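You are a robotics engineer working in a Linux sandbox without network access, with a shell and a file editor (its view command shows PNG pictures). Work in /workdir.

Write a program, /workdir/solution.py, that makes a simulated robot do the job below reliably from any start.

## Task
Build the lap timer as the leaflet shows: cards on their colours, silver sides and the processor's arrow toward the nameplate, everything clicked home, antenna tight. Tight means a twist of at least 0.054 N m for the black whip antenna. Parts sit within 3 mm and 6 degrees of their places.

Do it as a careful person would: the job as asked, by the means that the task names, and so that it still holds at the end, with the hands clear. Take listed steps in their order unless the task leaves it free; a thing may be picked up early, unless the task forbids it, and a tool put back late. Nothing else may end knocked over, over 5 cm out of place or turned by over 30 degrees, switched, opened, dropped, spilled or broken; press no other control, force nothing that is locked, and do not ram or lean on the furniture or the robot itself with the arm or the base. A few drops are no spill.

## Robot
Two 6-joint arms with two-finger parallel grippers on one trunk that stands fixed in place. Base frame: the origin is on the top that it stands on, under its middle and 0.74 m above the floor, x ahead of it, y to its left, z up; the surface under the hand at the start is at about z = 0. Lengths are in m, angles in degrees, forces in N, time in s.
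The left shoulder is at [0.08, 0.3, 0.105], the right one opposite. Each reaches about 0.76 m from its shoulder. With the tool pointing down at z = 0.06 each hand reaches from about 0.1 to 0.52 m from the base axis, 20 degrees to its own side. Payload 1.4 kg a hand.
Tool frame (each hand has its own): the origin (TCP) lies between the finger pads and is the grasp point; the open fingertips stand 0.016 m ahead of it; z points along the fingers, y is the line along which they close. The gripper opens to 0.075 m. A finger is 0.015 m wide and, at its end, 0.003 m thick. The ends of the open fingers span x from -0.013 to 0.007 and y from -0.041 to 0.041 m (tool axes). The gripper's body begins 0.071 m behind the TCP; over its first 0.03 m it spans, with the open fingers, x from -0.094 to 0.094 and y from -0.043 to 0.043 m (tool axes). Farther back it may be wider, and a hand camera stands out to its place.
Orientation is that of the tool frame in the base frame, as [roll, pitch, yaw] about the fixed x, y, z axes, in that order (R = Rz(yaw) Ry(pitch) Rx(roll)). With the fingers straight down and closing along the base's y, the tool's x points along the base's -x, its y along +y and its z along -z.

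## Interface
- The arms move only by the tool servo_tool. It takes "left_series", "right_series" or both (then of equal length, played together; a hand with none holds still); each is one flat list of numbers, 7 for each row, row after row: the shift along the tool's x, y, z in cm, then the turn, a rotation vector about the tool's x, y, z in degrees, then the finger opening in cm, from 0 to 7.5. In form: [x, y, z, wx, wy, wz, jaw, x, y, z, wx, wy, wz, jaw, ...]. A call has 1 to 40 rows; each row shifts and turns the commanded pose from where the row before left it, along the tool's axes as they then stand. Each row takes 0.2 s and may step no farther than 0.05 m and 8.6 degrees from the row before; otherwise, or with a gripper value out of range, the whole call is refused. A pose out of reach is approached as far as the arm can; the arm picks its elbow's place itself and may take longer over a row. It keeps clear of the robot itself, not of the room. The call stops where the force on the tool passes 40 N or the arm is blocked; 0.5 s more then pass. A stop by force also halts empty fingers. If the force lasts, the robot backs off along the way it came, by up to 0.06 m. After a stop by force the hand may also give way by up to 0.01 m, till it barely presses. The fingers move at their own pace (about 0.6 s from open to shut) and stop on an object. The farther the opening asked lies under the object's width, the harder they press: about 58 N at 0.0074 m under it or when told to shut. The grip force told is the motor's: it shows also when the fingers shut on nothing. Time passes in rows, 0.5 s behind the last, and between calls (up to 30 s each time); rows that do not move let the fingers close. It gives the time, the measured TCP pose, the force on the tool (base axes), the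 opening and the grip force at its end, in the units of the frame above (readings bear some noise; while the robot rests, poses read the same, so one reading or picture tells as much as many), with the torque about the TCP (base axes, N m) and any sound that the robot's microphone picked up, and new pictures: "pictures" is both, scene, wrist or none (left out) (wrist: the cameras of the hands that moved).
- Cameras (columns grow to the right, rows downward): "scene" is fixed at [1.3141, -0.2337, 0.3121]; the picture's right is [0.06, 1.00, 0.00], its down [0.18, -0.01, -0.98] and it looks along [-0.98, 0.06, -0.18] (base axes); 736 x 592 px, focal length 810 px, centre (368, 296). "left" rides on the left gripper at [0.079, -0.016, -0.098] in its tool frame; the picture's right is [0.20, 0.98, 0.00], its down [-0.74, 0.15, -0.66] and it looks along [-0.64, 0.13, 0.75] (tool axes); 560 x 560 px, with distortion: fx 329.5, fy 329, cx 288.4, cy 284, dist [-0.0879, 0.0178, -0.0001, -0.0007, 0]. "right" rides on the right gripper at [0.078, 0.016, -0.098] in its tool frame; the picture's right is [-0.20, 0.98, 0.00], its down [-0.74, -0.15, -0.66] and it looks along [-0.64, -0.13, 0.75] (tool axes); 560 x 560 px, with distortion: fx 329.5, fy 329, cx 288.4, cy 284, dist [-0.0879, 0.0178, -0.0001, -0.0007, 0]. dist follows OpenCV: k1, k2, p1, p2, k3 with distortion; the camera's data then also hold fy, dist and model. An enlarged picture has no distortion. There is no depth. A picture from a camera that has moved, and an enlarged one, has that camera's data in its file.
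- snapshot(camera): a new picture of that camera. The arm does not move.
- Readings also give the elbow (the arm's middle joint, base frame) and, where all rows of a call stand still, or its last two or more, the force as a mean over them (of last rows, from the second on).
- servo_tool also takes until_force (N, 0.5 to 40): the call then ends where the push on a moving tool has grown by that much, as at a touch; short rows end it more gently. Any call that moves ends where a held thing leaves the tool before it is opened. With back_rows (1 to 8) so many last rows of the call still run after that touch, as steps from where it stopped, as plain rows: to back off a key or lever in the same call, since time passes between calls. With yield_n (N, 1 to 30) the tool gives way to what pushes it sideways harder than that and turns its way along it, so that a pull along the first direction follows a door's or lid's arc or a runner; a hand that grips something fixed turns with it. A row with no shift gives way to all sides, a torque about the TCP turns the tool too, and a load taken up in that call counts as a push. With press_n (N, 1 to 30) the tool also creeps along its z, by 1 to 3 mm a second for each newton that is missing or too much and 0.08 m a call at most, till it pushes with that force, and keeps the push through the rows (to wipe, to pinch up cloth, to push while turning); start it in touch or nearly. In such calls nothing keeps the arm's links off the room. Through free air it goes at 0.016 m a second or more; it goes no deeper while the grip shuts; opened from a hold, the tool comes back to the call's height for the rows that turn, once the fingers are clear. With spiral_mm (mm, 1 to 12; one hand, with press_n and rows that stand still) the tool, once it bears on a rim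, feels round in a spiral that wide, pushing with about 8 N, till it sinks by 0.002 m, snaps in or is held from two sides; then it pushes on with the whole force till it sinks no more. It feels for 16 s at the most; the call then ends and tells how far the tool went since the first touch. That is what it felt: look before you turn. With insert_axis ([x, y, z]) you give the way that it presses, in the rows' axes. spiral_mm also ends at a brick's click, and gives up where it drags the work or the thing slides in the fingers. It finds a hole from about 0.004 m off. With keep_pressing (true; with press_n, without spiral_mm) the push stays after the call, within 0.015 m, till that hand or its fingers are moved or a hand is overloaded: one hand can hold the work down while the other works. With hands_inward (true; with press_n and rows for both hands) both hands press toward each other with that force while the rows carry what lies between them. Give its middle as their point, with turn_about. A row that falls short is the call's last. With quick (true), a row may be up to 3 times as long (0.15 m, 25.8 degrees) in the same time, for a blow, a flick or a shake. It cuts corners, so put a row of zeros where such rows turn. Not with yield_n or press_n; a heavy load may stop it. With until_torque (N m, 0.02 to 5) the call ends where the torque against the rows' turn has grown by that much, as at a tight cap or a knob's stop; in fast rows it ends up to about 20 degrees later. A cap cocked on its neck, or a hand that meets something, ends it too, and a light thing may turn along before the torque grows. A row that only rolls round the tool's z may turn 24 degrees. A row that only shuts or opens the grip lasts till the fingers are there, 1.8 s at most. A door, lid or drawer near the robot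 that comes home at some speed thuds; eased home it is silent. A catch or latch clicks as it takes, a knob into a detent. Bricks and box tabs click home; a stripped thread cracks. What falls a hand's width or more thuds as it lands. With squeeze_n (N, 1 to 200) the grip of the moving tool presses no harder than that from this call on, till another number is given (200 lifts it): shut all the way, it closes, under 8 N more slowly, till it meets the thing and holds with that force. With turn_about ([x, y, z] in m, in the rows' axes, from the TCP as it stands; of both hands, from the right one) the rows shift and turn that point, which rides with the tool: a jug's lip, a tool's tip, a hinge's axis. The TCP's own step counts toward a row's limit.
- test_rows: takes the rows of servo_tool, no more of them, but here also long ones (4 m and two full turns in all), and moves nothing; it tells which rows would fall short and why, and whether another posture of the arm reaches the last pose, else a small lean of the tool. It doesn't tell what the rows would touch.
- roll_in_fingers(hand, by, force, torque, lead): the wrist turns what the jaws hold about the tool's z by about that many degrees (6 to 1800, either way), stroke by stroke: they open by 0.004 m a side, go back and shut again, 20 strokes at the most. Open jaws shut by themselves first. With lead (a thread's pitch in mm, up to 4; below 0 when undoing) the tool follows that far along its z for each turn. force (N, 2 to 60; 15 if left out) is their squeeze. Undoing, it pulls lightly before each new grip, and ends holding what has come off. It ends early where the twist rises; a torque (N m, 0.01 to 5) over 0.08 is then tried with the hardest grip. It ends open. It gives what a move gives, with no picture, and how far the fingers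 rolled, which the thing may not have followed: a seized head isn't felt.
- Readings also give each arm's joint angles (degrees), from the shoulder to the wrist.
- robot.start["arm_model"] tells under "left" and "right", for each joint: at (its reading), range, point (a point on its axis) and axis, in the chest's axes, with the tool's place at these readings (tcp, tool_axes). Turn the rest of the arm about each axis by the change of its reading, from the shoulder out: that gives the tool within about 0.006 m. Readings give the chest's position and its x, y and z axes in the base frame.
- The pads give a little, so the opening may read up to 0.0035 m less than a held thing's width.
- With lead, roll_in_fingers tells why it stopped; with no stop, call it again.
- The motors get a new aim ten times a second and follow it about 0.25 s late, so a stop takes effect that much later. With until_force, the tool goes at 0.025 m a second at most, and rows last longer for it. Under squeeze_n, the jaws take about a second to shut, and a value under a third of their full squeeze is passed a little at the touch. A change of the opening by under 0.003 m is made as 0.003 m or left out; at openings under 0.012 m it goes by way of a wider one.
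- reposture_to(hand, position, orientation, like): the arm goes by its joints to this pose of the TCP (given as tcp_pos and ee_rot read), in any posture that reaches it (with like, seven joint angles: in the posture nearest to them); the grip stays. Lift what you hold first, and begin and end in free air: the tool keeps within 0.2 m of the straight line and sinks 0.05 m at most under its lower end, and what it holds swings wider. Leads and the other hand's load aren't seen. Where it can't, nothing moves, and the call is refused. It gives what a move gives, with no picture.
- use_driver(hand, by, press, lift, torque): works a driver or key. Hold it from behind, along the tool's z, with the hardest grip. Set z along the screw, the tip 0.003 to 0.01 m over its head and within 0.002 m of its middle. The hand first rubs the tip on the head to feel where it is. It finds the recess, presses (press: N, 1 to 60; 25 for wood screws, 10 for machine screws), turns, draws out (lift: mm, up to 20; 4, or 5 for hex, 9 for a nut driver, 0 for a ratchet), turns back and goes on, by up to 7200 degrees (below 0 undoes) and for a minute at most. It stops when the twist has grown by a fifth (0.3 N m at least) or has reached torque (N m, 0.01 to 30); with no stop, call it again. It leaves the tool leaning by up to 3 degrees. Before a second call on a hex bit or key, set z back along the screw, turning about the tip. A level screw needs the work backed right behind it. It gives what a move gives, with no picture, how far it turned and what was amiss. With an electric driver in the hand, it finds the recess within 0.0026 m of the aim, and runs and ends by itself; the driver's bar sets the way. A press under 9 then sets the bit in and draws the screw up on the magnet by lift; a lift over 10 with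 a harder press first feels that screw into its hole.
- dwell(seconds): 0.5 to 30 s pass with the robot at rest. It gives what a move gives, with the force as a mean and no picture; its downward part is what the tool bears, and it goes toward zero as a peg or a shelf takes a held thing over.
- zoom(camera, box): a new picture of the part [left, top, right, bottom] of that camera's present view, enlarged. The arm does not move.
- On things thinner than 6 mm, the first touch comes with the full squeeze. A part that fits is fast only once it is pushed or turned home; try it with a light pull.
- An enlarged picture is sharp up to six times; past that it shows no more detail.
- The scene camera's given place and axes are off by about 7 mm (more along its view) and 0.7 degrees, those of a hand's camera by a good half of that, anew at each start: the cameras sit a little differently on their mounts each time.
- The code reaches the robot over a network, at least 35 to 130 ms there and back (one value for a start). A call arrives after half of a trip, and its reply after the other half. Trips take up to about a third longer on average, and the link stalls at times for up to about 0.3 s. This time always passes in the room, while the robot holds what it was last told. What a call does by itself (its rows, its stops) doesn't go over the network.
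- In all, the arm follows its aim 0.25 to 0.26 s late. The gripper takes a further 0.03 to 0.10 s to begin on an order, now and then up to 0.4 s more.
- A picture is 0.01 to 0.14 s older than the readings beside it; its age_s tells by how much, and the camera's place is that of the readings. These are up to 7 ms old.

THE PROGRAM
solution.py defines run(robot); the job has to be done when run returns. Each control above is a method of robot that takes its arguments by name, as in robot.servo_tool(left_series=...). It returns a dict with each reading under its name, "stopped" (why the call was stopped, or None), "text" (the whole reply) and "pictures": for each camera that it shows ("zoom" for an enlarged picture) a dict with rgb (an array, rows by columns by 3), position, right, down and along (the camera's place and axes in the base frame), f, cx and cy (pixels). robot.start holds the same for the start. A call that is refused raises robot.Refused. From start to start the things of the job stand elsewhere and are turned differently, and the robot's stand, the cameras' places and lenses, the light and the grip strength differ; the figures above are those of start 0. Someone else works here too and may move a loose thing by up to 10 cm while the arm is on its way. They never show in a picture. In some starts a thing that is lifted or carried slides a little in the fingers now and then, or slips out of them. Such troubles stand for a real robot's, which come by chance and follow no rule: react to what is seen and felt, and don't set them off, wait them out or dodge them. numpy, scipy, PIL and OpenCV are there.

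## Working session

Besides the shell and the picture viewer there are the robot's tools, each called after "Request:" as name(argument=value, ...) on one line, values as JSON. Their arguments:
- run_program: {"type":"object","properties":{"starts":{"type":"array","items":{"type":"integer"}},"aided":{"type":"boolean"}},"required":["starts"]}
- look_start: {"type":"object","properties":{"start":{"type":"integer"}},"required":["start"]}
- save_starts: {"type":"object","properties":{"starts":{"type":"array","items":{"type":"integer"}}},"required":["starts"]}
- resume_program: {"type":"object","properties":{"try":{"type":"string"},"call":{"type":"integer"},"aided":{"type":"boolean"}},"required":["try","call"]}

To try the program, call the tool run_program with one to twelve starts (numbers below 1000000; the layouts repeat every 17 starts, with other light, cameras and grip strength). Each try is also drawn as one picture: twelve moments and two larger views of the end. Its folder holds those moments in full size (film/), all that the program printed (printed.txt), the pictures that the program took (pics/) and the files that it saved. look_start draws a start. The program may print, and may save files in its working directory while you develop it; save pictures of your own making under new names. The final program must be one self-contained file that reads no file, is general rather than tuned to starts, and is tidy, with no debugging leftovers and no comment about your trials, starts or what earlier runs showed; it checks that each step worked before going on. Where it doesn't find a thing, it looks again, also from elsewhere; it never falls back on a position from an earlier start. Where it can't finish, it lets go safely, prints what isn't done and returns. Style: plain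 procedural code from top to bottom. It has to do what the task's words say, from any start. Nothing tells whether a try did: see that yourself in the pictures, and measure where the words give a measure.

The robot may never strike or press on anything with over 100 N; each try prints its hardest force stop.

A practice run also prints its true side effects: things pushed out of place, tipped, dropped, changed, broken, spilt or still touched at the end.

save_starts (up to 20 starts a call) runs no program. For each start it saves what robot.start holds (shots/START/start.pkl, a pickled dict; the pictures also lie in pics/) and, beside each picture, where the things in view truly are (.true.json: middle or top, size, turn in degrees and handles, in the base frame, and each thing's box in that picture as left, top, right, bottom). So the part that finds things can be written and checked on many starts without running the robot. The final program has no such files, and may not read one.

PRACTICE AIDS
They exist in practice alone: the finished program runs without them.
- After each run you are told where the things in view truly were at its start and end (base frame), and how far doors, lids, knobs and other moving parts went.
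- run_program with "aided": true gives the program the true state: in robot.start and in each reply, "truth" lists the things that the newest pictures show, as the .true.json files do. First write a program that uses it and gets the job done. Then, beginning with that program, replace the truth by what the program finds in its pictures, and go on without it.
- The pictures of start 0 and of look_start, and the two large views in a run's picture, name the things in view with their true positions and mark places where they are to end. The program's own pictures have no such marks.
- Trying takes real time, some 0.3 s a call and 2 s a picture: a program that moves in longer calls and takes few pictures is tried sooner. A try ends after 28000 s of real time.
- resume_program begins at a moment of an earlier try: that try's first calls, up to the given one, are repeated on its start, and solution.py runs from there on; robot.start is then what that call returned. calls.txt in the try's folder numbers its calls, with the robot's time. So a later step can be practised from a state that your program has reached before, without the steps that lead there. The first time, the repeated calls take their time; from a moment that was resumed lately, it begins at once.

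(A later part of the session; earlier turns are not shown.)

```bash
cd /workdir/src; wc -l *.py; cat a_geometry.py b_vision.py
```

```text
   360 a_geometry.py
   368 b_vision.py
   192 c_motion.py
   201 d_plan.py
   151 dbg.py
   336 e_steps.py
     6 ed.py
  1457 main.py
    35 probe.py
    16 t_cmp.py
    15 t_cover.py
    29 t_dims.py
    28 t_find.py
    58 t_fit.py
    10 t_map.py
    67 t_plan.py
    45 t_survey.py
    16 t_wire.py
  3390 total
"""Builds the lap timer with the right arm, guided by the camera on its hand.

Lengths are in m and angles in degrees; only the tables of shapes are written in mm.
A pose is a 4x4 matrix, and most helpers take whole arrays of poses.
All that the program knows about the robot and the table is kept in the namespace `w`.
A step that finds something amiss raises RuntimeError and is then taken up again.
"""
from itertools import product
from types import SimpleNamespace

import cv2
import numpy as np
from numpy.linalg import inv, norm
from scipy import ndimage, sparse
from scipy.sparse.csgraph import dijkstra
from scipy.spatial import ConvexHull
from scipy.spatial.transform import Rotation

X, Y, Z = range(3)
MM = 0.001


# ---------------------------------------------------------------------------------------- poses

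def shift(x=0.0, y=0.0, z=0.0):
    offset = np.stack(np.broadcast_arrays(x, y, z), -1)
    T = np.tile(np.eye(4), offset.shape[:-1] + (1, 1))
    T[..., :3, 3] = offset
    return T


def spin(axis, angle):
    angle = np.radians(angle)
    T = shift(np.zeros(angle.shape))
    i, j = (axis + 1) % 3, (axis + 2) % 3
    T[..., i, i] = T[..., j, j] = np.cos(angle)
    T[..., j, i], T[..., i, j] = np.sin(angle), -np.sin(angle)
    return T


def frame(position, axes):
    T = shift(*position)
    T[:3, :3] = axes
    return T


def apply(T, points):
    return points @ T[..., :3, :3].swapaxes(-1, -2) + T[..., None, :3, 3]


def twist(T):
    """A pose as six numbers: its shift and its rotation vector."""
    return np.r_[T[:3, 3], Rotation.from_matrix(T[:3, :3]).as_rotvec(degrees=True)]


def untwist(x):
    return frame(x[:3], Rotation.from_rotvec(x[3:], degrees=True).as_matrix())


def adjoint(T):
    """Carries small twists from the frame T into the frame in which T is given."""
    R = T[:3, :3]
    return np.block([[R, np.radians(np.cross(T[:3, 3], R.T).T)], [np.zeros((3, 3)), R]])


def heading(T):
    return np.degrees(np.arctan2(T[..., 1, 0], T[..., 0, 0]))


def slant(T):
    """How far a pose's z axis leans from upright."""
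    return np.degrees(np.arccos(np.clip(T[..., 2, 2], -1, 1)))


def level(T):
    return shift(T[0, 3], T[1, 3]) @ spin(Z, heading(T))


# ------------------------------------------------------------------------------------------ arm

SHOULDER = np.array([0.06, -0.3, 0.105])
REACH_OUT, UPPER_ARM, FOREARM, CRANK, WRIST = 0.02, 0.264, 0.2523, 13.77, 0.074
TOOL = shift(0.044, 0, 0.1663)
LOWEST = np.array([-148, -88, 26, -88, 2, -118])
HIGHEST = np.array([173, 118, 175, 88, 178, 118])


def links(q):
    """The frames of the elbow, the wrist and the tool at the joint angles q."""
    q = np.moveaxis(q, -1, 0)
    shoulder = shift(*SHOULDER) @ spin(Z, q[0]) @ shift(REACH_OUT) @ spin(Y, q[1])
    elbow = shoulder @ shift(z=UPPER_ARM) @ spin(Y, q[2] - CRANK)
    wrist = elbow @ shift(z=FOREARM) @ spin(Y, q[3] + CRANK)
    return elbow, wrist, wrist @ shift(z=WRIST) @ spin(X, q[4] - 90) @ spin(Z, q[5]) @ TOOL


def tool_at(q):
    return links(q)[2]


def joints(T):
    """The joint angles for a tool pose; out of reach, the elbow comes out straight."""
    x, y, z = np.moveaxis((T @ inv(TOOL))[..., :3, 3] - SHOULDER, -1, 0)
    pan = np.arctan2(y, x)
    R = spin(Z, -np.degrees(pan)) @ T
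    pitch = np.arctan2(R[..., 0, 2], R[..., 2, 2]) % (2 * np.pi)
    out, up = np.hypot(x, y) - REACH_OUT - WRIST * np.sin(pitch), z - WRIST * np.cos(pitch)
    bend = np.arccos(np.clip((out**2 + up**2 - UPPER_ARM**2 - FOREARM**2) / (2 * UPPER_ARM * FOREARM), -1, 1))
    lift = np.arctan2(out, up) - np.arctan2(FOREARM * np.sin(bend), UPPER_ARM + FOREARM * np.cos(bend))
    q = [pan, lift, bend, pitch - lift - bend,
         np.arccos(np.clip(R[..., 1, 2], -1, 1)), np.arctan2(R[..., 1, 0], R[..., 1, 1])]
    return np.degrees(np.stack(q, -1)) + (0, 0, CRANK, -CRANK, 0, 0)


def slack(T):
    """How many degrees the joints keep from their limits at a tool pose."""
    q = joints(T)
    return np.minimum(q - LOWEST, HIGHEST - q).min(-1)


def polar(T):
    """Distance and bearing of a pose from the shoulder, seen from above."""
    x, y = T[..., 0, 3] - SHOULDER[0], T[..., 1, 3] - SHOULDER[1]
    return np.hypot(x, y), np.degrees(np.arctan2(y, x))


def downward(yaw, lean=0):
    """The tool pointing down, its fingers leaning toward the direction yaw."""
    return spin(Z, yaw) @ spin(Y, 180 - np.asarray(lean))


def within_reach(T):
    """The tool pose T, leaned outward no more than the wrist's range demands."""
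    outward = shift(*T[:3, 3]) @ spin(Z, polar(T)[1])
    options = outward @ spin(Y, -np.arange(0, 40, 1.5)) @ inv(outward) @ T
    return options[np.argmax(np.minimum(slack(options), 3))]


# --------------------------------------------------------------------------------------- shapes

def solid(corners, paint):
    points = np.array(corners, float) * MM
    return SimpleNamespace(points=points, planes=np.unique(ConvexHull(points).equations.round(7), axis=0), paint=paint)


def block(centre, size, heights, paint, bevel=0.0):
    middle, half = np.array([*centre, np.mean(heights)]), np.array([*size, np.ptp(heights)]) / 2
    return solid([middle + (half - cut) * sign
                  for sign in product((-1, 1), repeat=3) for cut in bevel * (1 - np.eye(3))], paint)


def cone(centre, radii, heights, paint, sides=16):
    angles = np.arange(sides) * 2 * np.pi / sides
    return solid([(centre[0] + r * np.sin(a), centre[1] + r * np.cos(a), z)
                  for r, z in zip(radii, heights) for a in angles], paint)


def decal(corners, height, paint):
    return solid([(x, y, z) for x, y in corners for z in (height - 0.02, height + 0.03)], paint)


def patch(centre, size, height, paint):
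    return decal(centre + np.array(list(product((-0.5, 0.5), repeat=2))) * size, height, paint)


def moved(T, solids):
    back = inv(T)
    return [SimpleNamespace(points=apply(T, s.points), planes=s.planes @ back, paint=s.paint) for s in solids]


def corners(solids):
    return np.vstack([s.points for s in solids])


def grid(solids, step):
    """Points that fill the box around some solids."""
    low, high = corners(solids).min(0), corners(solids).max(0)
    return np.array(list(product(*(np.linspace(a, b, int((b - a) / step) + 2) for a, b in zip(low, high)))))


def card(colour):
    return [block((0, 1.9), (27.75, 4), (6.3, 31), colour, 0.3), block((0, 0), (27.85, 8), (30.2, 36), colour, 0.5),
            block((0, -2.05), (25.9, 3.9), (6.3, 28.9), 'silver'), block((0, 0), (21, 2), (0, 6.3), 'silver')]


def hand_shape(opening):
    """The fingers' four sections on either side, from the tips up, and then the gripper's body."""
    cuts = [(16, -5.1, 5.3, 0.3, 3), (6.2, -12.8, 5.75, -0.1, 4.5), (-12, -28.7, 6.35, 0.6, 7.3),
            (-25, -40, 6.35, 1.2, 13), (-45, -94, 6.35, 3, 27), (-62, -94, 8, 3, 40)]
    fingers = [solid([(x, side * (opening / MM / 2 + y), z) for z, back, front, inner, outer in pair
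                      for x, y in ((back, inner), (back, inner + 2), (front, inner), (front, outer))], 'hidden')
               for pair in zip(cuts, cuts[1:]) for side in (-1, 1)]
    return fingers + [block((-42, 0), (104, 96), (-160, -60), 'hidden')]


# Each thing's frame lies at the middle of its foot. The base has its nameplate toward -y and the
# antenna toward +x; a part that sits right in it is turned the same way.
SLOTS = {'red': (-70, 19), 'blue': (-24, 19), 'yellow': (-24, -19), 'green': (-70, -19)}
PORT, STUD = (81.1, -26.05), (81.1, 24.1)
LEAFLET_FACE = shift(0, -0.0965) @ spin(X, 60)
SHAPES = {
    'base': [
        *(patch((x, y - 1.55), (38.1, 25.15), 23, colour) for colour, (x, y) in SLOTS.items()),
        *(block(slot, (29.6, 9.6), (23, 29.8), 'black') for slot in SLOTS.values()),
        block((0, 0), (210, 100), (0, 15.6), 'grey', 1.9),
        solid([(-23 + i * (71.5 - cut), j * (40.5 - cut), z) for i, j in product((-1, 1), repeat=2)
               for cut, z in ((0, 15.6), (0, 19.85), (2.5, 23))], 'dark'),
        block((26, 0), (13.2, 50), (23, 29.8), 'black'), decal([(18.9, -31), (33.3, -31), (26.1, -37.1)], 23, 'white'),
        *(patch((26.1 + side * 16.3, 0), (0.64, 59.6), 23, 'white') for side in (-1, 1)),
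        *(patch((26.1, side * 29.8), (32.6, 0.64), 23, 'white') for side in (-1, 1)),
        block(PORT, (18.4, 11), (15.6, 26), 'black'),
        cone(STUD, (3.3, 3.3), (15.6, 24.5), 'yellow'), cone(STUD, (5.75, 5.75), (15.6, 18.2), 'yellow', 6)],
    'card stand': [block((0, 0), (200, 40), (0, 6), 'dark', 1.2),
                   *(block((x, 0), (31, 10.6), (6, 12.6), 'black') for x in (-75, -25, 25, 75))],
    'parts stand': [block((0, 0), (200, 66), (0, 6.1), 'dark', 1.2), block((-5, 0), (19.5, 12.2), (6.1, 18), 'black'),
                    block((58, 0), (13.6, 51.5), (6.1, 12.9), 'black')],
    'leaflet': [
        *moved(LEAFLET_FACE, [
            *(patch((119 + 0.69 * x, 48 + 0.69 * y), (27, 18), 0.2, colour)
              for colour, (x, y) in zip(SLOTS, ((-91, 19), (-46, 19), (-46, -19), (-91, -19)))),
            patch((103, 48.5), (144, 69), 0.1, 'dark'),
            decal([(-159, 47), (-140, 74), (-42, 42), (-55, 12)], 0.1, 'dark'),
            decal([(-196, 218), (-183, 245), (-104, 222), (-115, 197)], 0.1, 'dark')]),
        solid([(x, y, z) for x in (-210, 210) for y, z in ((-96.5, 0), (56.5, 265), (96.5, 0))], 'white')],
    **{colour + ' card': card(colour) for colour in SLOTS},
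    'processor': [block((0, 0), (29.8, 56), (5.9, 10.1), 'purple', 0.2), block((0, 6), (30, 35.7), (10.1, 20), 'black'),
                  decal([(-8.2, -15), (8.2, -15), (0, -26.4)], 10.1, 'white'), block((0, 0), (8, 44), (0, 5.9), 'black')],
    'cover': [block((0, 0), (55.3, 13.2), (50.9, 70.1), 'teal', 1.9), block((0, 0), (148.9, 88.2), (0, 50.9), 'clear'),
              *(block((0, side * 44.8), (152.5, 0.7), (0, 5.4), 'rim') for side in (-1, 1)),
              *(block((side * 75.9, 0), (0.7, 90.3), (0, 5.4), 'rim') for side in (-1, 1))],
    'log stick': [block((0, 0), (17.5, 8.8), (11.5, 45), 'orange', 1.15), block((0, 0), (12, 4.5), (0, 11.5), 'silver')],
    'antenna': [cone((0, 0), (5.56, 3.9), (20.3, 106), 'black'), cone((0, 0), (8.05, 8.05), (0, 20.3), 'black')]}
FLAT = ('leaflet', 'base', 'card stand', 'parts stand')
STANDS = {'green card': ('card stand', 25, 7), 'red card': ('card stand', -25, 7), 'blue card': ('card stand', 75, 7),
          'yellow card': ('card stand', -75, 7), 'log stick': ('parts stand', -5, 7), 'antenna': ('parts stand', -68, 6)}
MAST_AND_SHOULDER = [cone((0, 0), (55, 40), (0, 100), 'hidden'), cone(SHOULDER[:2] / MM, (70, 70), (0, 120), 'hidden'),
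                     *moved(shift(z=0.09) @ spin(Y, -15), [cone((0, 0), (28, 28), (0, 600), 'hidden')])]
IDLE_HAND = [block((0, 0), (210, 100), (-260, 20), 'hidden')]


def grasps(grips, leans):
    """Tool poses on a thing, and its width there, for grips given as (x, y, z, closing direction, width)."""
    options = [(shift(x * MM, y * MM, z * MM) @ downward(yaw + flip, lean) @ shift(z=-10 * MM), width * MM)
               for (x, y, z, yaw, width), flip, lean in product(grips, (0, 180), leans)]
    return np.array([pose for pose, _ in options]), np.array([width for _, width in options])


def part(seat, entry, grips, rests, turns=(0,), spare=16):
    """entry: how deep it goes in; rests: how it may lie on the table, as turns about x and y;
    turns: how it may be turned in its seat; spare: how much wider than the part the fingers open."""
    poses, widths = grasps(grips, np.arange(-180, 180, 7.5))
    return SimpleNamespace(seats=shift(*np.array(seat) * MM) @ spin(Z, turns), entry=entry * MM, grasps=poses, widths=widths,
                           rests=np.array([spin(X, a) @ spin(Y, b) for a, b in rests]), spare=spare * MM)


# The parts, in the leaflet's order.
PARTS = {
    **{colour + ' card': part((*slot, 24.5), 5.3, [(0, 0, 30, 0, 8), (0, 0, 30, 90, 28)], [(90, 0), (-90, 0)])
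       for colour, slot in SLOTS.items()},
    'processor': part((26, 0, 24.2), 5.6, [(0, 4, 13, 90, 30), (0, 6, 18, 0, 35.7), (0, 6, 20.5, 0, 35.7)],
                      [(0, 0), (0, 90), (0, -90), (180, 0)]),
    'cover': part((-23, 0, 15.6), 7.4, [(0, 0, 62, 0, 13.3), (0, 0, 62, 90, 55.3)], [(0, 0)], (0, 180)),
    'log stick': part((*PORT, 17.7), 8.3, [(0, 0, 39, 0, 8.8), (0, 0, 39, 90, 17.5)], [(90, 0), (-90, 0)]),
    'antenna': part((*STUD, 19.5), 5, [(0, 0, 56, yaw, 9.6) for yaw in (0, 45, 90, 135)], [(90, 0)],
                    np.arange(0, 360, 30), 36)}
BASE_GRASPS, BASE_WIDTHS = grasps(
    [(26, 0, 30.5, 90, 13.2), (26, 0, 30.5, 0, 50), (*PORT, 25, 0, 11), (-23, 0, 78, 0, 13.3), (-23, 0, 78, 90, 55.3),
     *((*slot, z, yaw, width) for z in (30.5, 31.7) for slot in SLOTS.values() for yaw, width in ((0, 9.6), (90, 29.6)))],
    np.arange(-60, 61, 7.5))

# The hand as balls (x, y, z, radius); those of a finger move out with the opening.
FINGER = [(x, r, z, r) for z, r, row in (
    (14, 2, (-3, 3)), (9, 2.5, (-8, -2, 3)), (3, 3, (-12, -5, 2)), (-5, 4, (-19, -9, 1)), (-14, 5, (-26, -13, 0)),
    (-25, 8, (-34, -17, -1)), (-37, 12, (-60, -40, -20, -3)), (-52, 18, (-82, -56, -30, -6))) for x in row]
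BODY = [*((x, y, -85, 36) for x in (-68, -20) for y in (-22, 22)), (-44, 0, -125, 52), (-44, 0, -170, 50),
        (87, 18, -108, 26), (45, 10, -112, 28)]
BALLS = np.array(FINGER + [(x, -y, z, r) for x, y, z, r in FINGER] + BODY) * MM
SPREAD = np.outer(np.repeat([0.5, -0.5, 0], [len(FINGER), len(FINGER), len(BODY)]), (0, 1, 0, 0))


def placed(T, balls):
    centres = apply(T, balls[..., :3])
    return np.concatenate([centres, np.broadcast_to(balls[..., 3:], centres.shape[:-1] + (1,))], -1)


def hand_balls(T, opening):
    return placed(T, BALLS + np.asarray(opening)[..., None, None] * SPREAD)


def forearm_balls(q):
    return placed(links(q)[0], np.array([(0, 0, share * FOREARM, 0.04) for share in (0.1, 0.4, 0.7, 1)]))


def clearance(balls, solids, enough):
    """The least distance of each set of balls from the solids, told up to `enough`."""
    flat = balls.reshape(-1, 4)
    gaps = np.full(len(flat), enough)
    low, high = (flat[:, :3] - flat[:, 3:] - enough).T.copy(), (flat[:, :3] + flat[:, 3:] + enough).T.copy()
    for s in solids:
        near = np.flatnonzero(((low < s.points.max(0)[:, None]) & (high > s.points.min(0)[:, None])).all(0))
        distance = (flat[near, :3] @ s.planes[:, :3].T + s.planes[:, 3]).max(1) - flat[near, 3]
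        gaps[near] = np.minimum(gaps[near], distance)
    return gaps.reshape(balls.shape[:-1]).min(-1)


def headroom(balls):
    """The least height of each set of balls over the table."""
    return (balls[..., 2] - balls[..., 3]).min(-1)
< truncated lines 329-462 >
..., 2:]).any(0) & (p[:, :2] < edge[1] * p[:, 2:]).any(0)).all()

    return [s for s in view.hand + moved(inv(view.camera), solids) if in_view(s.points)]


def contrast(inside, outside):
    """The map in which the edge between two paints shows, and by what factor the step is to be taken."""
    if inside in ('clear', 'rim'):
        return 'tint', int(outside in GREYS)
    if inside in HUES and inside != outside:
        return inside, 1
    if outside in HUES and inside != outside:
        return outside, -1
    if inside in GREYS and outside in GREYS:
        return 'light', 2 * np.sign(GREYS[inside] - GREYS[outside])
    return 'shade', 2 * (outside != 'hidden')


def outline(view, T, solids, others, step):
    """Points on the edges that a thing at T should show, with their pixels, normals and contrasts."""
    own = moved(inv(view.camera) @ T, solids)
    scene = own + others
    points, normals, owner = [np.zeros((0, 3))], [np.zeros((0, 2))], []
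    for index, s in enumerate(own):
        if s.points[:, 2].min() < 0.02:
            continue
        pixels = project(view, s.points)
        a = cv2.convexHull(pixels.astype(np.float32), returnPoints=False)[:, 0]
        b = np.roll(a, -1)
        sides = pixels[b] - pixels[a]
        length = norm(sides, axis=1)
        ends = np.r_[0, np.cumsum(length)]
        at = np.arange(step / 2, ends[-1], step)
        k = np.searchsorted(ends, at) - 1
        t = (at - ends[k]) / length[k] * s.points[a[k], 2]
        t = (t / (t + (ends[k + 1] - at) / length[k] * s.points[b[k], 2]))[:, None]
        points.append(s.points[a[k]] * (1 - t) + s.points[b[k]] * t)
        normals.append(sides[k, ::-1] * (1, -1) / length[k, None])
        owner += [index] * len(k)
    points, normals, owner = np.vstack(points), np.vstack(normals), np.array(owner, int)
    pixels = project(view, points)
    shown = ((pixels > 4) & (pixels < view.rgb.shape[0] - 5)).all(1)
    points, normals, owner, pixels = points[shown], normals[shown], owner[shown], pixels[shown]
    paints = np.array([s.paint for s in scene] + ['table'])
    (inner, inner_depth), (outer, outer_depth) = (cast(view, scene, pixels + d * normals, 'clear') for d in (-1.5, 2.5))
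    behind_pane = cast(view, [s for s in scene if s.paint == 'clear'], pixels)[1] < points[:, 2] - 2 * MM
    depth = points[:, 2]
    contrasts = [contrast(a, b) for a, b in zip(paints[owner], paints[outer])]
    cues, factors = np.array([c for c, _ in contrasts], str), np.array([f for _, f in contrasts], float)
    keep = ((paints[inner] == paints[np.where(paints[owner] == 'clear', outer, owner)])
            & ((paints[outer] != paints[owner]) | (outer >= len(own))) & (factors != 0)
            & (outer_depth > depth * (1 - 6 / view.f) - MM)
            & (inner_depth > depth - np.where(inner == owner, 0.03, 2 * MM)))
    return SimpleNamespace(points=apply(inv(T) @ view.camera, points[keep]), pixels=pixels[keep], normals=normals[keep],
                           cues=cues[keep], factors=factors[keep], depth=depth[keep],
                           faint=((cues == 'shade') | behind_pane | (cues == 'tint') & (outer >= 0))[keep])


def edge_offsets(view, edges, reach):
    """How far along its normal each edge truly lies, in pixels, and whether it shows at all."""
    steps = np.arange(-reach - 4, reach + 5)
    lines = edges.pixels[:, None] + edges.normals[:, None] * steps[:, None]
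    profile = np.zeros(lines.shape[:2])
    for cue in set(edges.cues):
        these = edges.cues == cue
        profile[these] = sample(view.maps[cue], lines[these]) * edges.factors[these, None]
    drop = (profile[:, 2:-6] + profile[:, 3:-5] - profile[:, 5:-3] - profile[:, 6:-2]) / 2
    drop = np.where((edges.cues == 'shade')[:, None], np.abs(drop), drop)
    best = np.argmax(np.tanh(drop) * (1 - 0.4 * (steps[4:-4] / reach)**2), 1)
    every = np.arange(len(best))
    window = every[:, None], best[:, None] + np.arange(1, 8)
    rgb = sample(view.rgb, lines)[window]
    across = rgb[:, :1] - rgb[:, -1:]
    share = np.clip(((rgb - rgb[:, -1:]) * across).sum(2) / ((across**2).sum(2) + 1e-3), 0, 1)
    share = np.where((edges.cues == 'tint')[:, None], profile[window], share)
    slope = np.maximum(share[:, :-1] - share[:, 1:], 0)**2 + 1e-9
    return best - reach + slope @ (np.arange(6) - 2.5) / slope.sum(1), drop[every, best] > 0.3


def slide(view, T, solids, others, span):
    """Shifts a thing across the picture, by up to span, to where its edges agree best; also tells how well."""
    edges = outline(view, T, solids, others, 9)
    if len(edges.points) < 8:
        return T, 0.0
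    scale = np.median(edges.depth) / view.f
    stride = max(2, int(span / scale / 10))
    offsets = np.array(list(product(np.arange(-10, 11) * stride, repeat=2)))
    score = np.zeros(len(offsets))
    for cue in set(edges.cues) - {'shade'}:
        these = edges.cues == cue
        blurred = cv2.blur(view.maps[cue], (stride | 1, stride | 1))
        inner, outer = (sample(blurred, (edges.pixels[these] + d * edges.normals[these])[:, None] + offsets)
                        for d in (-stride, stride))
        score += np.tanh((inner - outer) * edges.factors[these, None]).sum(0)
    best = np.argmax(score * (1 - 0.1 * (offsets**2).sum(1) / (10 * stride)**2))
    return shift(*view.camera[:3, :2] @ offsets[best] * scale) @ T, score[best] / ((edges.cues != 'shade').sum() + 10)


def agreement(view, T, solids, others):
    """What share of the edges of a thing at T lie on edges in the picture; faint ones that don't show count less."""
    edges = outline(view, T, solids, others, 5)
    if len(edges.points) < 12:
        return 0.0
    offsets, shown = edge_offsets(view, edges, 4)
    close = shown & (np.abs(offsets) < np.maximum(np.where(edges.cues == 'tint', 2.5, 1.5), 0.3 * MM * view.f / edges.depth))
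    return close.sum() / (np.where(edges.faint & ~shown, 0.25, 1).sum() + 15)


def fit(view, T, solids, others, expected, leeway):
    """Moves a thing from T until its edges lie on those in the picture; also tells their agreement.

    The columns of leeway are the twists by which it may well differ from the expected pose.
    """
    prior = inv(leeway @ leeway.T + np.diag([1e-9] * 3 + [1e-3] * 3))
    for reach in (20, 9, 4):
        edges = outline(view, T, solids, others, 5)
        if len(edges.points) < 12:
            return T, 0.0
        offsets, shown = edge_offsets(view, edges, reach)
        if shown.sum() < 12:
            return T, 0.0
        points, normals = edges.points[shown], edges.normals[shown]
        goal = ((edges.pixels * edges.normals).sum(1) + offsets)[shown]
        for turn in range(6):
            relative = inv(view.camera) @ T
            seen = apply(relative, points)
            miss = goal - (project(view, seen) * normals).sum(1)
            slope = np.c_[normals, -(normals * seen[:, :2]).sum(1) / seen[:, 2]] * view.f / seen[:, 2:] @ relative[:3, :3]
            slope = np.c_[slope, np.radians(np.cross(points, slope))]
            noise = max(0.6, 1.2 * np.median(np.abs(miss)), (reach - 4) * 0.6 * 0.7**turn)
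            weighted = slope.T / (1 + (miss / noise)**2)**2 / (3 * noise)**2
            T = T @ untwist(np.linalg.solve(weighted @ slope + prior, weighted @ miss + prior @ twist(inv(T) @ expected)))
    return T, agreement(view, T, solids, others)


def calibrate(w):
    """Finds how the camera sits on the hand, from where it sees the open fingers."""
    tool, fingers = tool_pose(w), hand_shape(w.reply['right_finger_gap'])
    tips = [SimpleNamespace(points=s.points, planes=s.planes, paint='black') for s in fingers[:4]]
    view = picture(w, apply(tool, corners(tips)), 0.015)
    others = view.hand[4:]
    start, _ = slide(view, tool, tips, others, 0.01)
    seen, _ = fit(view, start, tips, others, tool, np.diag([4 * MM] * 3 + [0.3] * 3))
    w.mount = inv(seen) @ tool @ w.mount


def leeway(w, name, T, doubt):
    """By what twists a thing may seem to differ from T: six for its own moves, then six for the arm's error."""
    at_tool = adjoint(inv(T) @ tool_pose(w))
    if w.carrier.get(name) == 'hand':
        return np.c_[at_tool * np.array([1, 0.5, 1, 300, 1500, 300]) * doubt, np.zeros((6, 6))]
    if name in FLAT:
        own = np.array([1, 1, 0, 0, 0, 400]) * doubt
    elif w.carrier.get(name) in FLAT:
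        own = np.array([0.25, 0.25, 1, 600, 600, 600]) * doubt
    else:
        tip = min(doubt * (300 if name == 'cover' else 1000), 12)
        own = np.array([doubt, doubt, doubt / 2, tip, tip, min(doubt * 1000, 12)])
    upright = adjoint(frame((0, 0, 0), T[:3, :3].T))
    return np.c_[upright * own, at_tool * np.array([6 * MM] * 3 + [1.5] * 3) * w.drift]


def settled(name, T):
    """A part's pose, put right onto the table and flat on one of its sides where it is nearly so."""
    rest = min(np.r_[[np.eye(4)], PARTS[name].rests], key=lambda rest: slant(T @ inv(rest)))
    if slant(T @ inv(rest)) < 3:
        T = shift(z=T[2, 3]) @ level(T @ inv(rest)) @ rest
    foot = apply(T, corners(SHAPES[name]))[:, 2].min()
    return shift(z=-foot if foot < 0.01 else 0) @ T


def register(w, name, expected, seen, leeways):
    """Takes in a sighting: shares the surprise between the thing's place and the arm's error."""
    carrier = w.carrier.get(name, 'table')
    if carrier == 'hand':
        assign(w, name, carrier, seen)
        return
    shares = np.linalg.pinv(leeways) @ twist(inv(expected) @ seen)
    T = seen @ untwist(-leeways[:, 6:] @ shares[6:])
    if carrier == 'table':
        T = level(T) if name in FLAT else settled(name, T)
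    link = unrolled(w.reading)
    w.error = inv(link) @ T @ inv(seen) @ tool_pose(w) @ inv(w.reading) @ link
    w.drift = 0.15 if name in FLAT else max(0.15, 0.6 * w.drift)
    assign(w, name, carrier, T)


def stray(w, name, doubt):
    """How far from where it is believed a thing may show."""
    if w.carrier[name] == 'hand':
        return 2.5 * doubt
    return 2.5 * doubt + w.drift * (0.012 + 0.05 * norm((pose_of(w, name) - tool_pose(w))[:3, 3]))


def tipped(w, name):
    """A thing's believed pose, and those into which it could have tipped from there."""
    T = pose_of(w, name)
    if w.carrier[name] == 'hand':
        pivot, turns = tool_pose(w) @ shift(z=0.01), spin(Y, (0, -12, 12, -25, 25, -45, 45))
    elif name in FLAT:
        return [T]
    else:
        angles = (-4, 4) if name == 'cover' else (-18, 18)
        pivot, turns = level(T) @ shift(z=T[2, 3]), np.r_[[np.eye(4)], spin(X, angles), spin(Y, angles)]
    return pivot @ turns @ inv(pivot) @ T


def measure(w, view, name, doubt):
    """Measures a thing that should be within about `doubt` of where it is believed; tells whether it is there."""
    view.camera = tool_pose(w) @ w.mount
    T, solids = pose_of(w, name), assembly(w, name)
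    others, leeways = backdrop(view, surroundings(w, name)), leeway(w, name, T, doubt)
    results = [fit(view, T, solids, others, T, leeways)]
    if w.carrier[name] == 'hand':  # it counts as having slipped only where that fits clearly better
        results.append((T, agreement(view, T, solids, others) + 0.06))
    if results[0][1] < 0.75:
        start, _ = slide(view, T, solids, others, stray(w, name, doubt))
        results.append(fit(view, start, solids, others, T, leeways))
    for start in tipped(w, name):
        if max(quality for _, quality in results) < 0.65:
            bold, quality = fit(view, slide(view, start, solids, others, stray(w, name, doubt))[0], solids, others, start, 4 * leeways)
            results.append((bold, quality - 0.1))
    seen, quality = max(results, key=lambda result: result[1])
    if quality >= GOOD_FIT:
        register(w, name, T, seen, leeways)
    return quality >= GOOD_FIT


def look(w, name, doubt=1 * MM, focus=None):
    """Measures a thing in a new picture of it, or of some points on it."""
    points = apply(pose_of(w, name), corners(assembly(w, name)) if focus is None else focus)
    return measure(w, picture(w, points, stray(w, name, doubt)), name, doubt)


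def attitudes(name):
    """All ways in which a thing may stand or lie on the table."""
    rests = [np.eye(4)]
    if name in PARTS:
        rests += [rest for rest in PARTS[name].rests if slant(rest) > 1]
    if name in ('processor', 'cover'):
        rests += [spin(axis, tip) for axis in (X, Y) for tip in ((-45, -20, 20, 45) if name == 'processor' else (-20, 20))]
    yaws = np.arange(0, 180 if name == 'cover' else 360, 10 if name in FLAT else 15)
    poses = (spin(Z, yaws)[:, None] @ np.array(rests)).reshape(-1, 4, 4)
    return shift(z=-apply(poses, corners(SHAPES[name]))[..., 2].min(-1)) @ poses


def spots(view, mark, others):
    """Sight lines to the blobs that could be a certain solid on the table, the likeliest first."""
    mask = view.maps[mark.paint] > 0.5 if mark.paint in HUES else view.maps['light'] < -0.7
    count, _, stats, middles = cv2.connectedComponentsWithStats(cv2.morphologyEx(
        mask.astype(np.uint8), cv2.MORPH_CLOSE, np.ones((5, 5), np.uint8)))
    hit, behind = cast(view, others, middles[1:])
    rays = sight_lines(view, middles[1:]) @ view.camera[:3, :3].T
    depth = (mark.points[:, 2].mean() - view.camera[2, 3]) / np.minimum(rays[:, 2], -1e-3)
    size = np.sqrt(stats[1:, cv2.CC_STAT_AREA] / np.prod(np.sort(np.ptp(mark.points, axis=0))[1:])) * depth / view.f
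    reach = norm((view.camera[:3, 3] + rays * depth[:, None] - SHOULDER)[:, :2], axis=1)
    likely = (size > 0.25) & (size < 1.7) & (reach < 0.95) & (stats[1:, cv2.CC_STAT_AREA] > 12)
    likely &= (depth < behind + 0.05) & ~np.isin(np.array([s.paint for s in others] + ['table'])[hit], ['hidden', mark.paint])
    return rays[likely][np.argsort(np.abs(size[likely] - 0.8))][:4]


def find(w, name, overview):
    """Looks for a thing anywhere in the present view; tells whether it has been found."""
    solids, known = assembly(w, name), surroundings(w, name)
    mark = next((s for s in solids if s.paint in HUES), solids[0])
    poses = attitudes(name)
    marks = apply(poses, mark.points).mean(1)
    for ray in spots(overview, mark, backdrop(overview, known)):
        eye = overview.camera[:3, 3]
        offsets = eye + ray * ((marks[:, 2:] - eye[2]) / ray[2]) - marks
        guesses = shift(*offsets.T) @ poses
        view = picture(w, apply(guesses, corners(solids)).reshape(-1, 3), 0.01)
        others = backdrop(view, known)
        trials = sorted((slide(view, T, solids, others, 0.02) for T in guesses), key=lambda trial: -trial[1])
        results = []
        for T, _ in trials[:4]:
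            T = level(T) if name in FLAT else T
            leeways = leeway(w, name, T, 0.025)
            results.append((T, leeways, *fit(view, T, solids, others, T, leeways)))
        T, leeways, seen, quality = max(results, key=lambda result: result[3])
        if quality > GOOD_FIT + 0.1:
            w.carrier[name] = 'table'
            register(w, name, T, seen, leeways)
            return True
    return False
```

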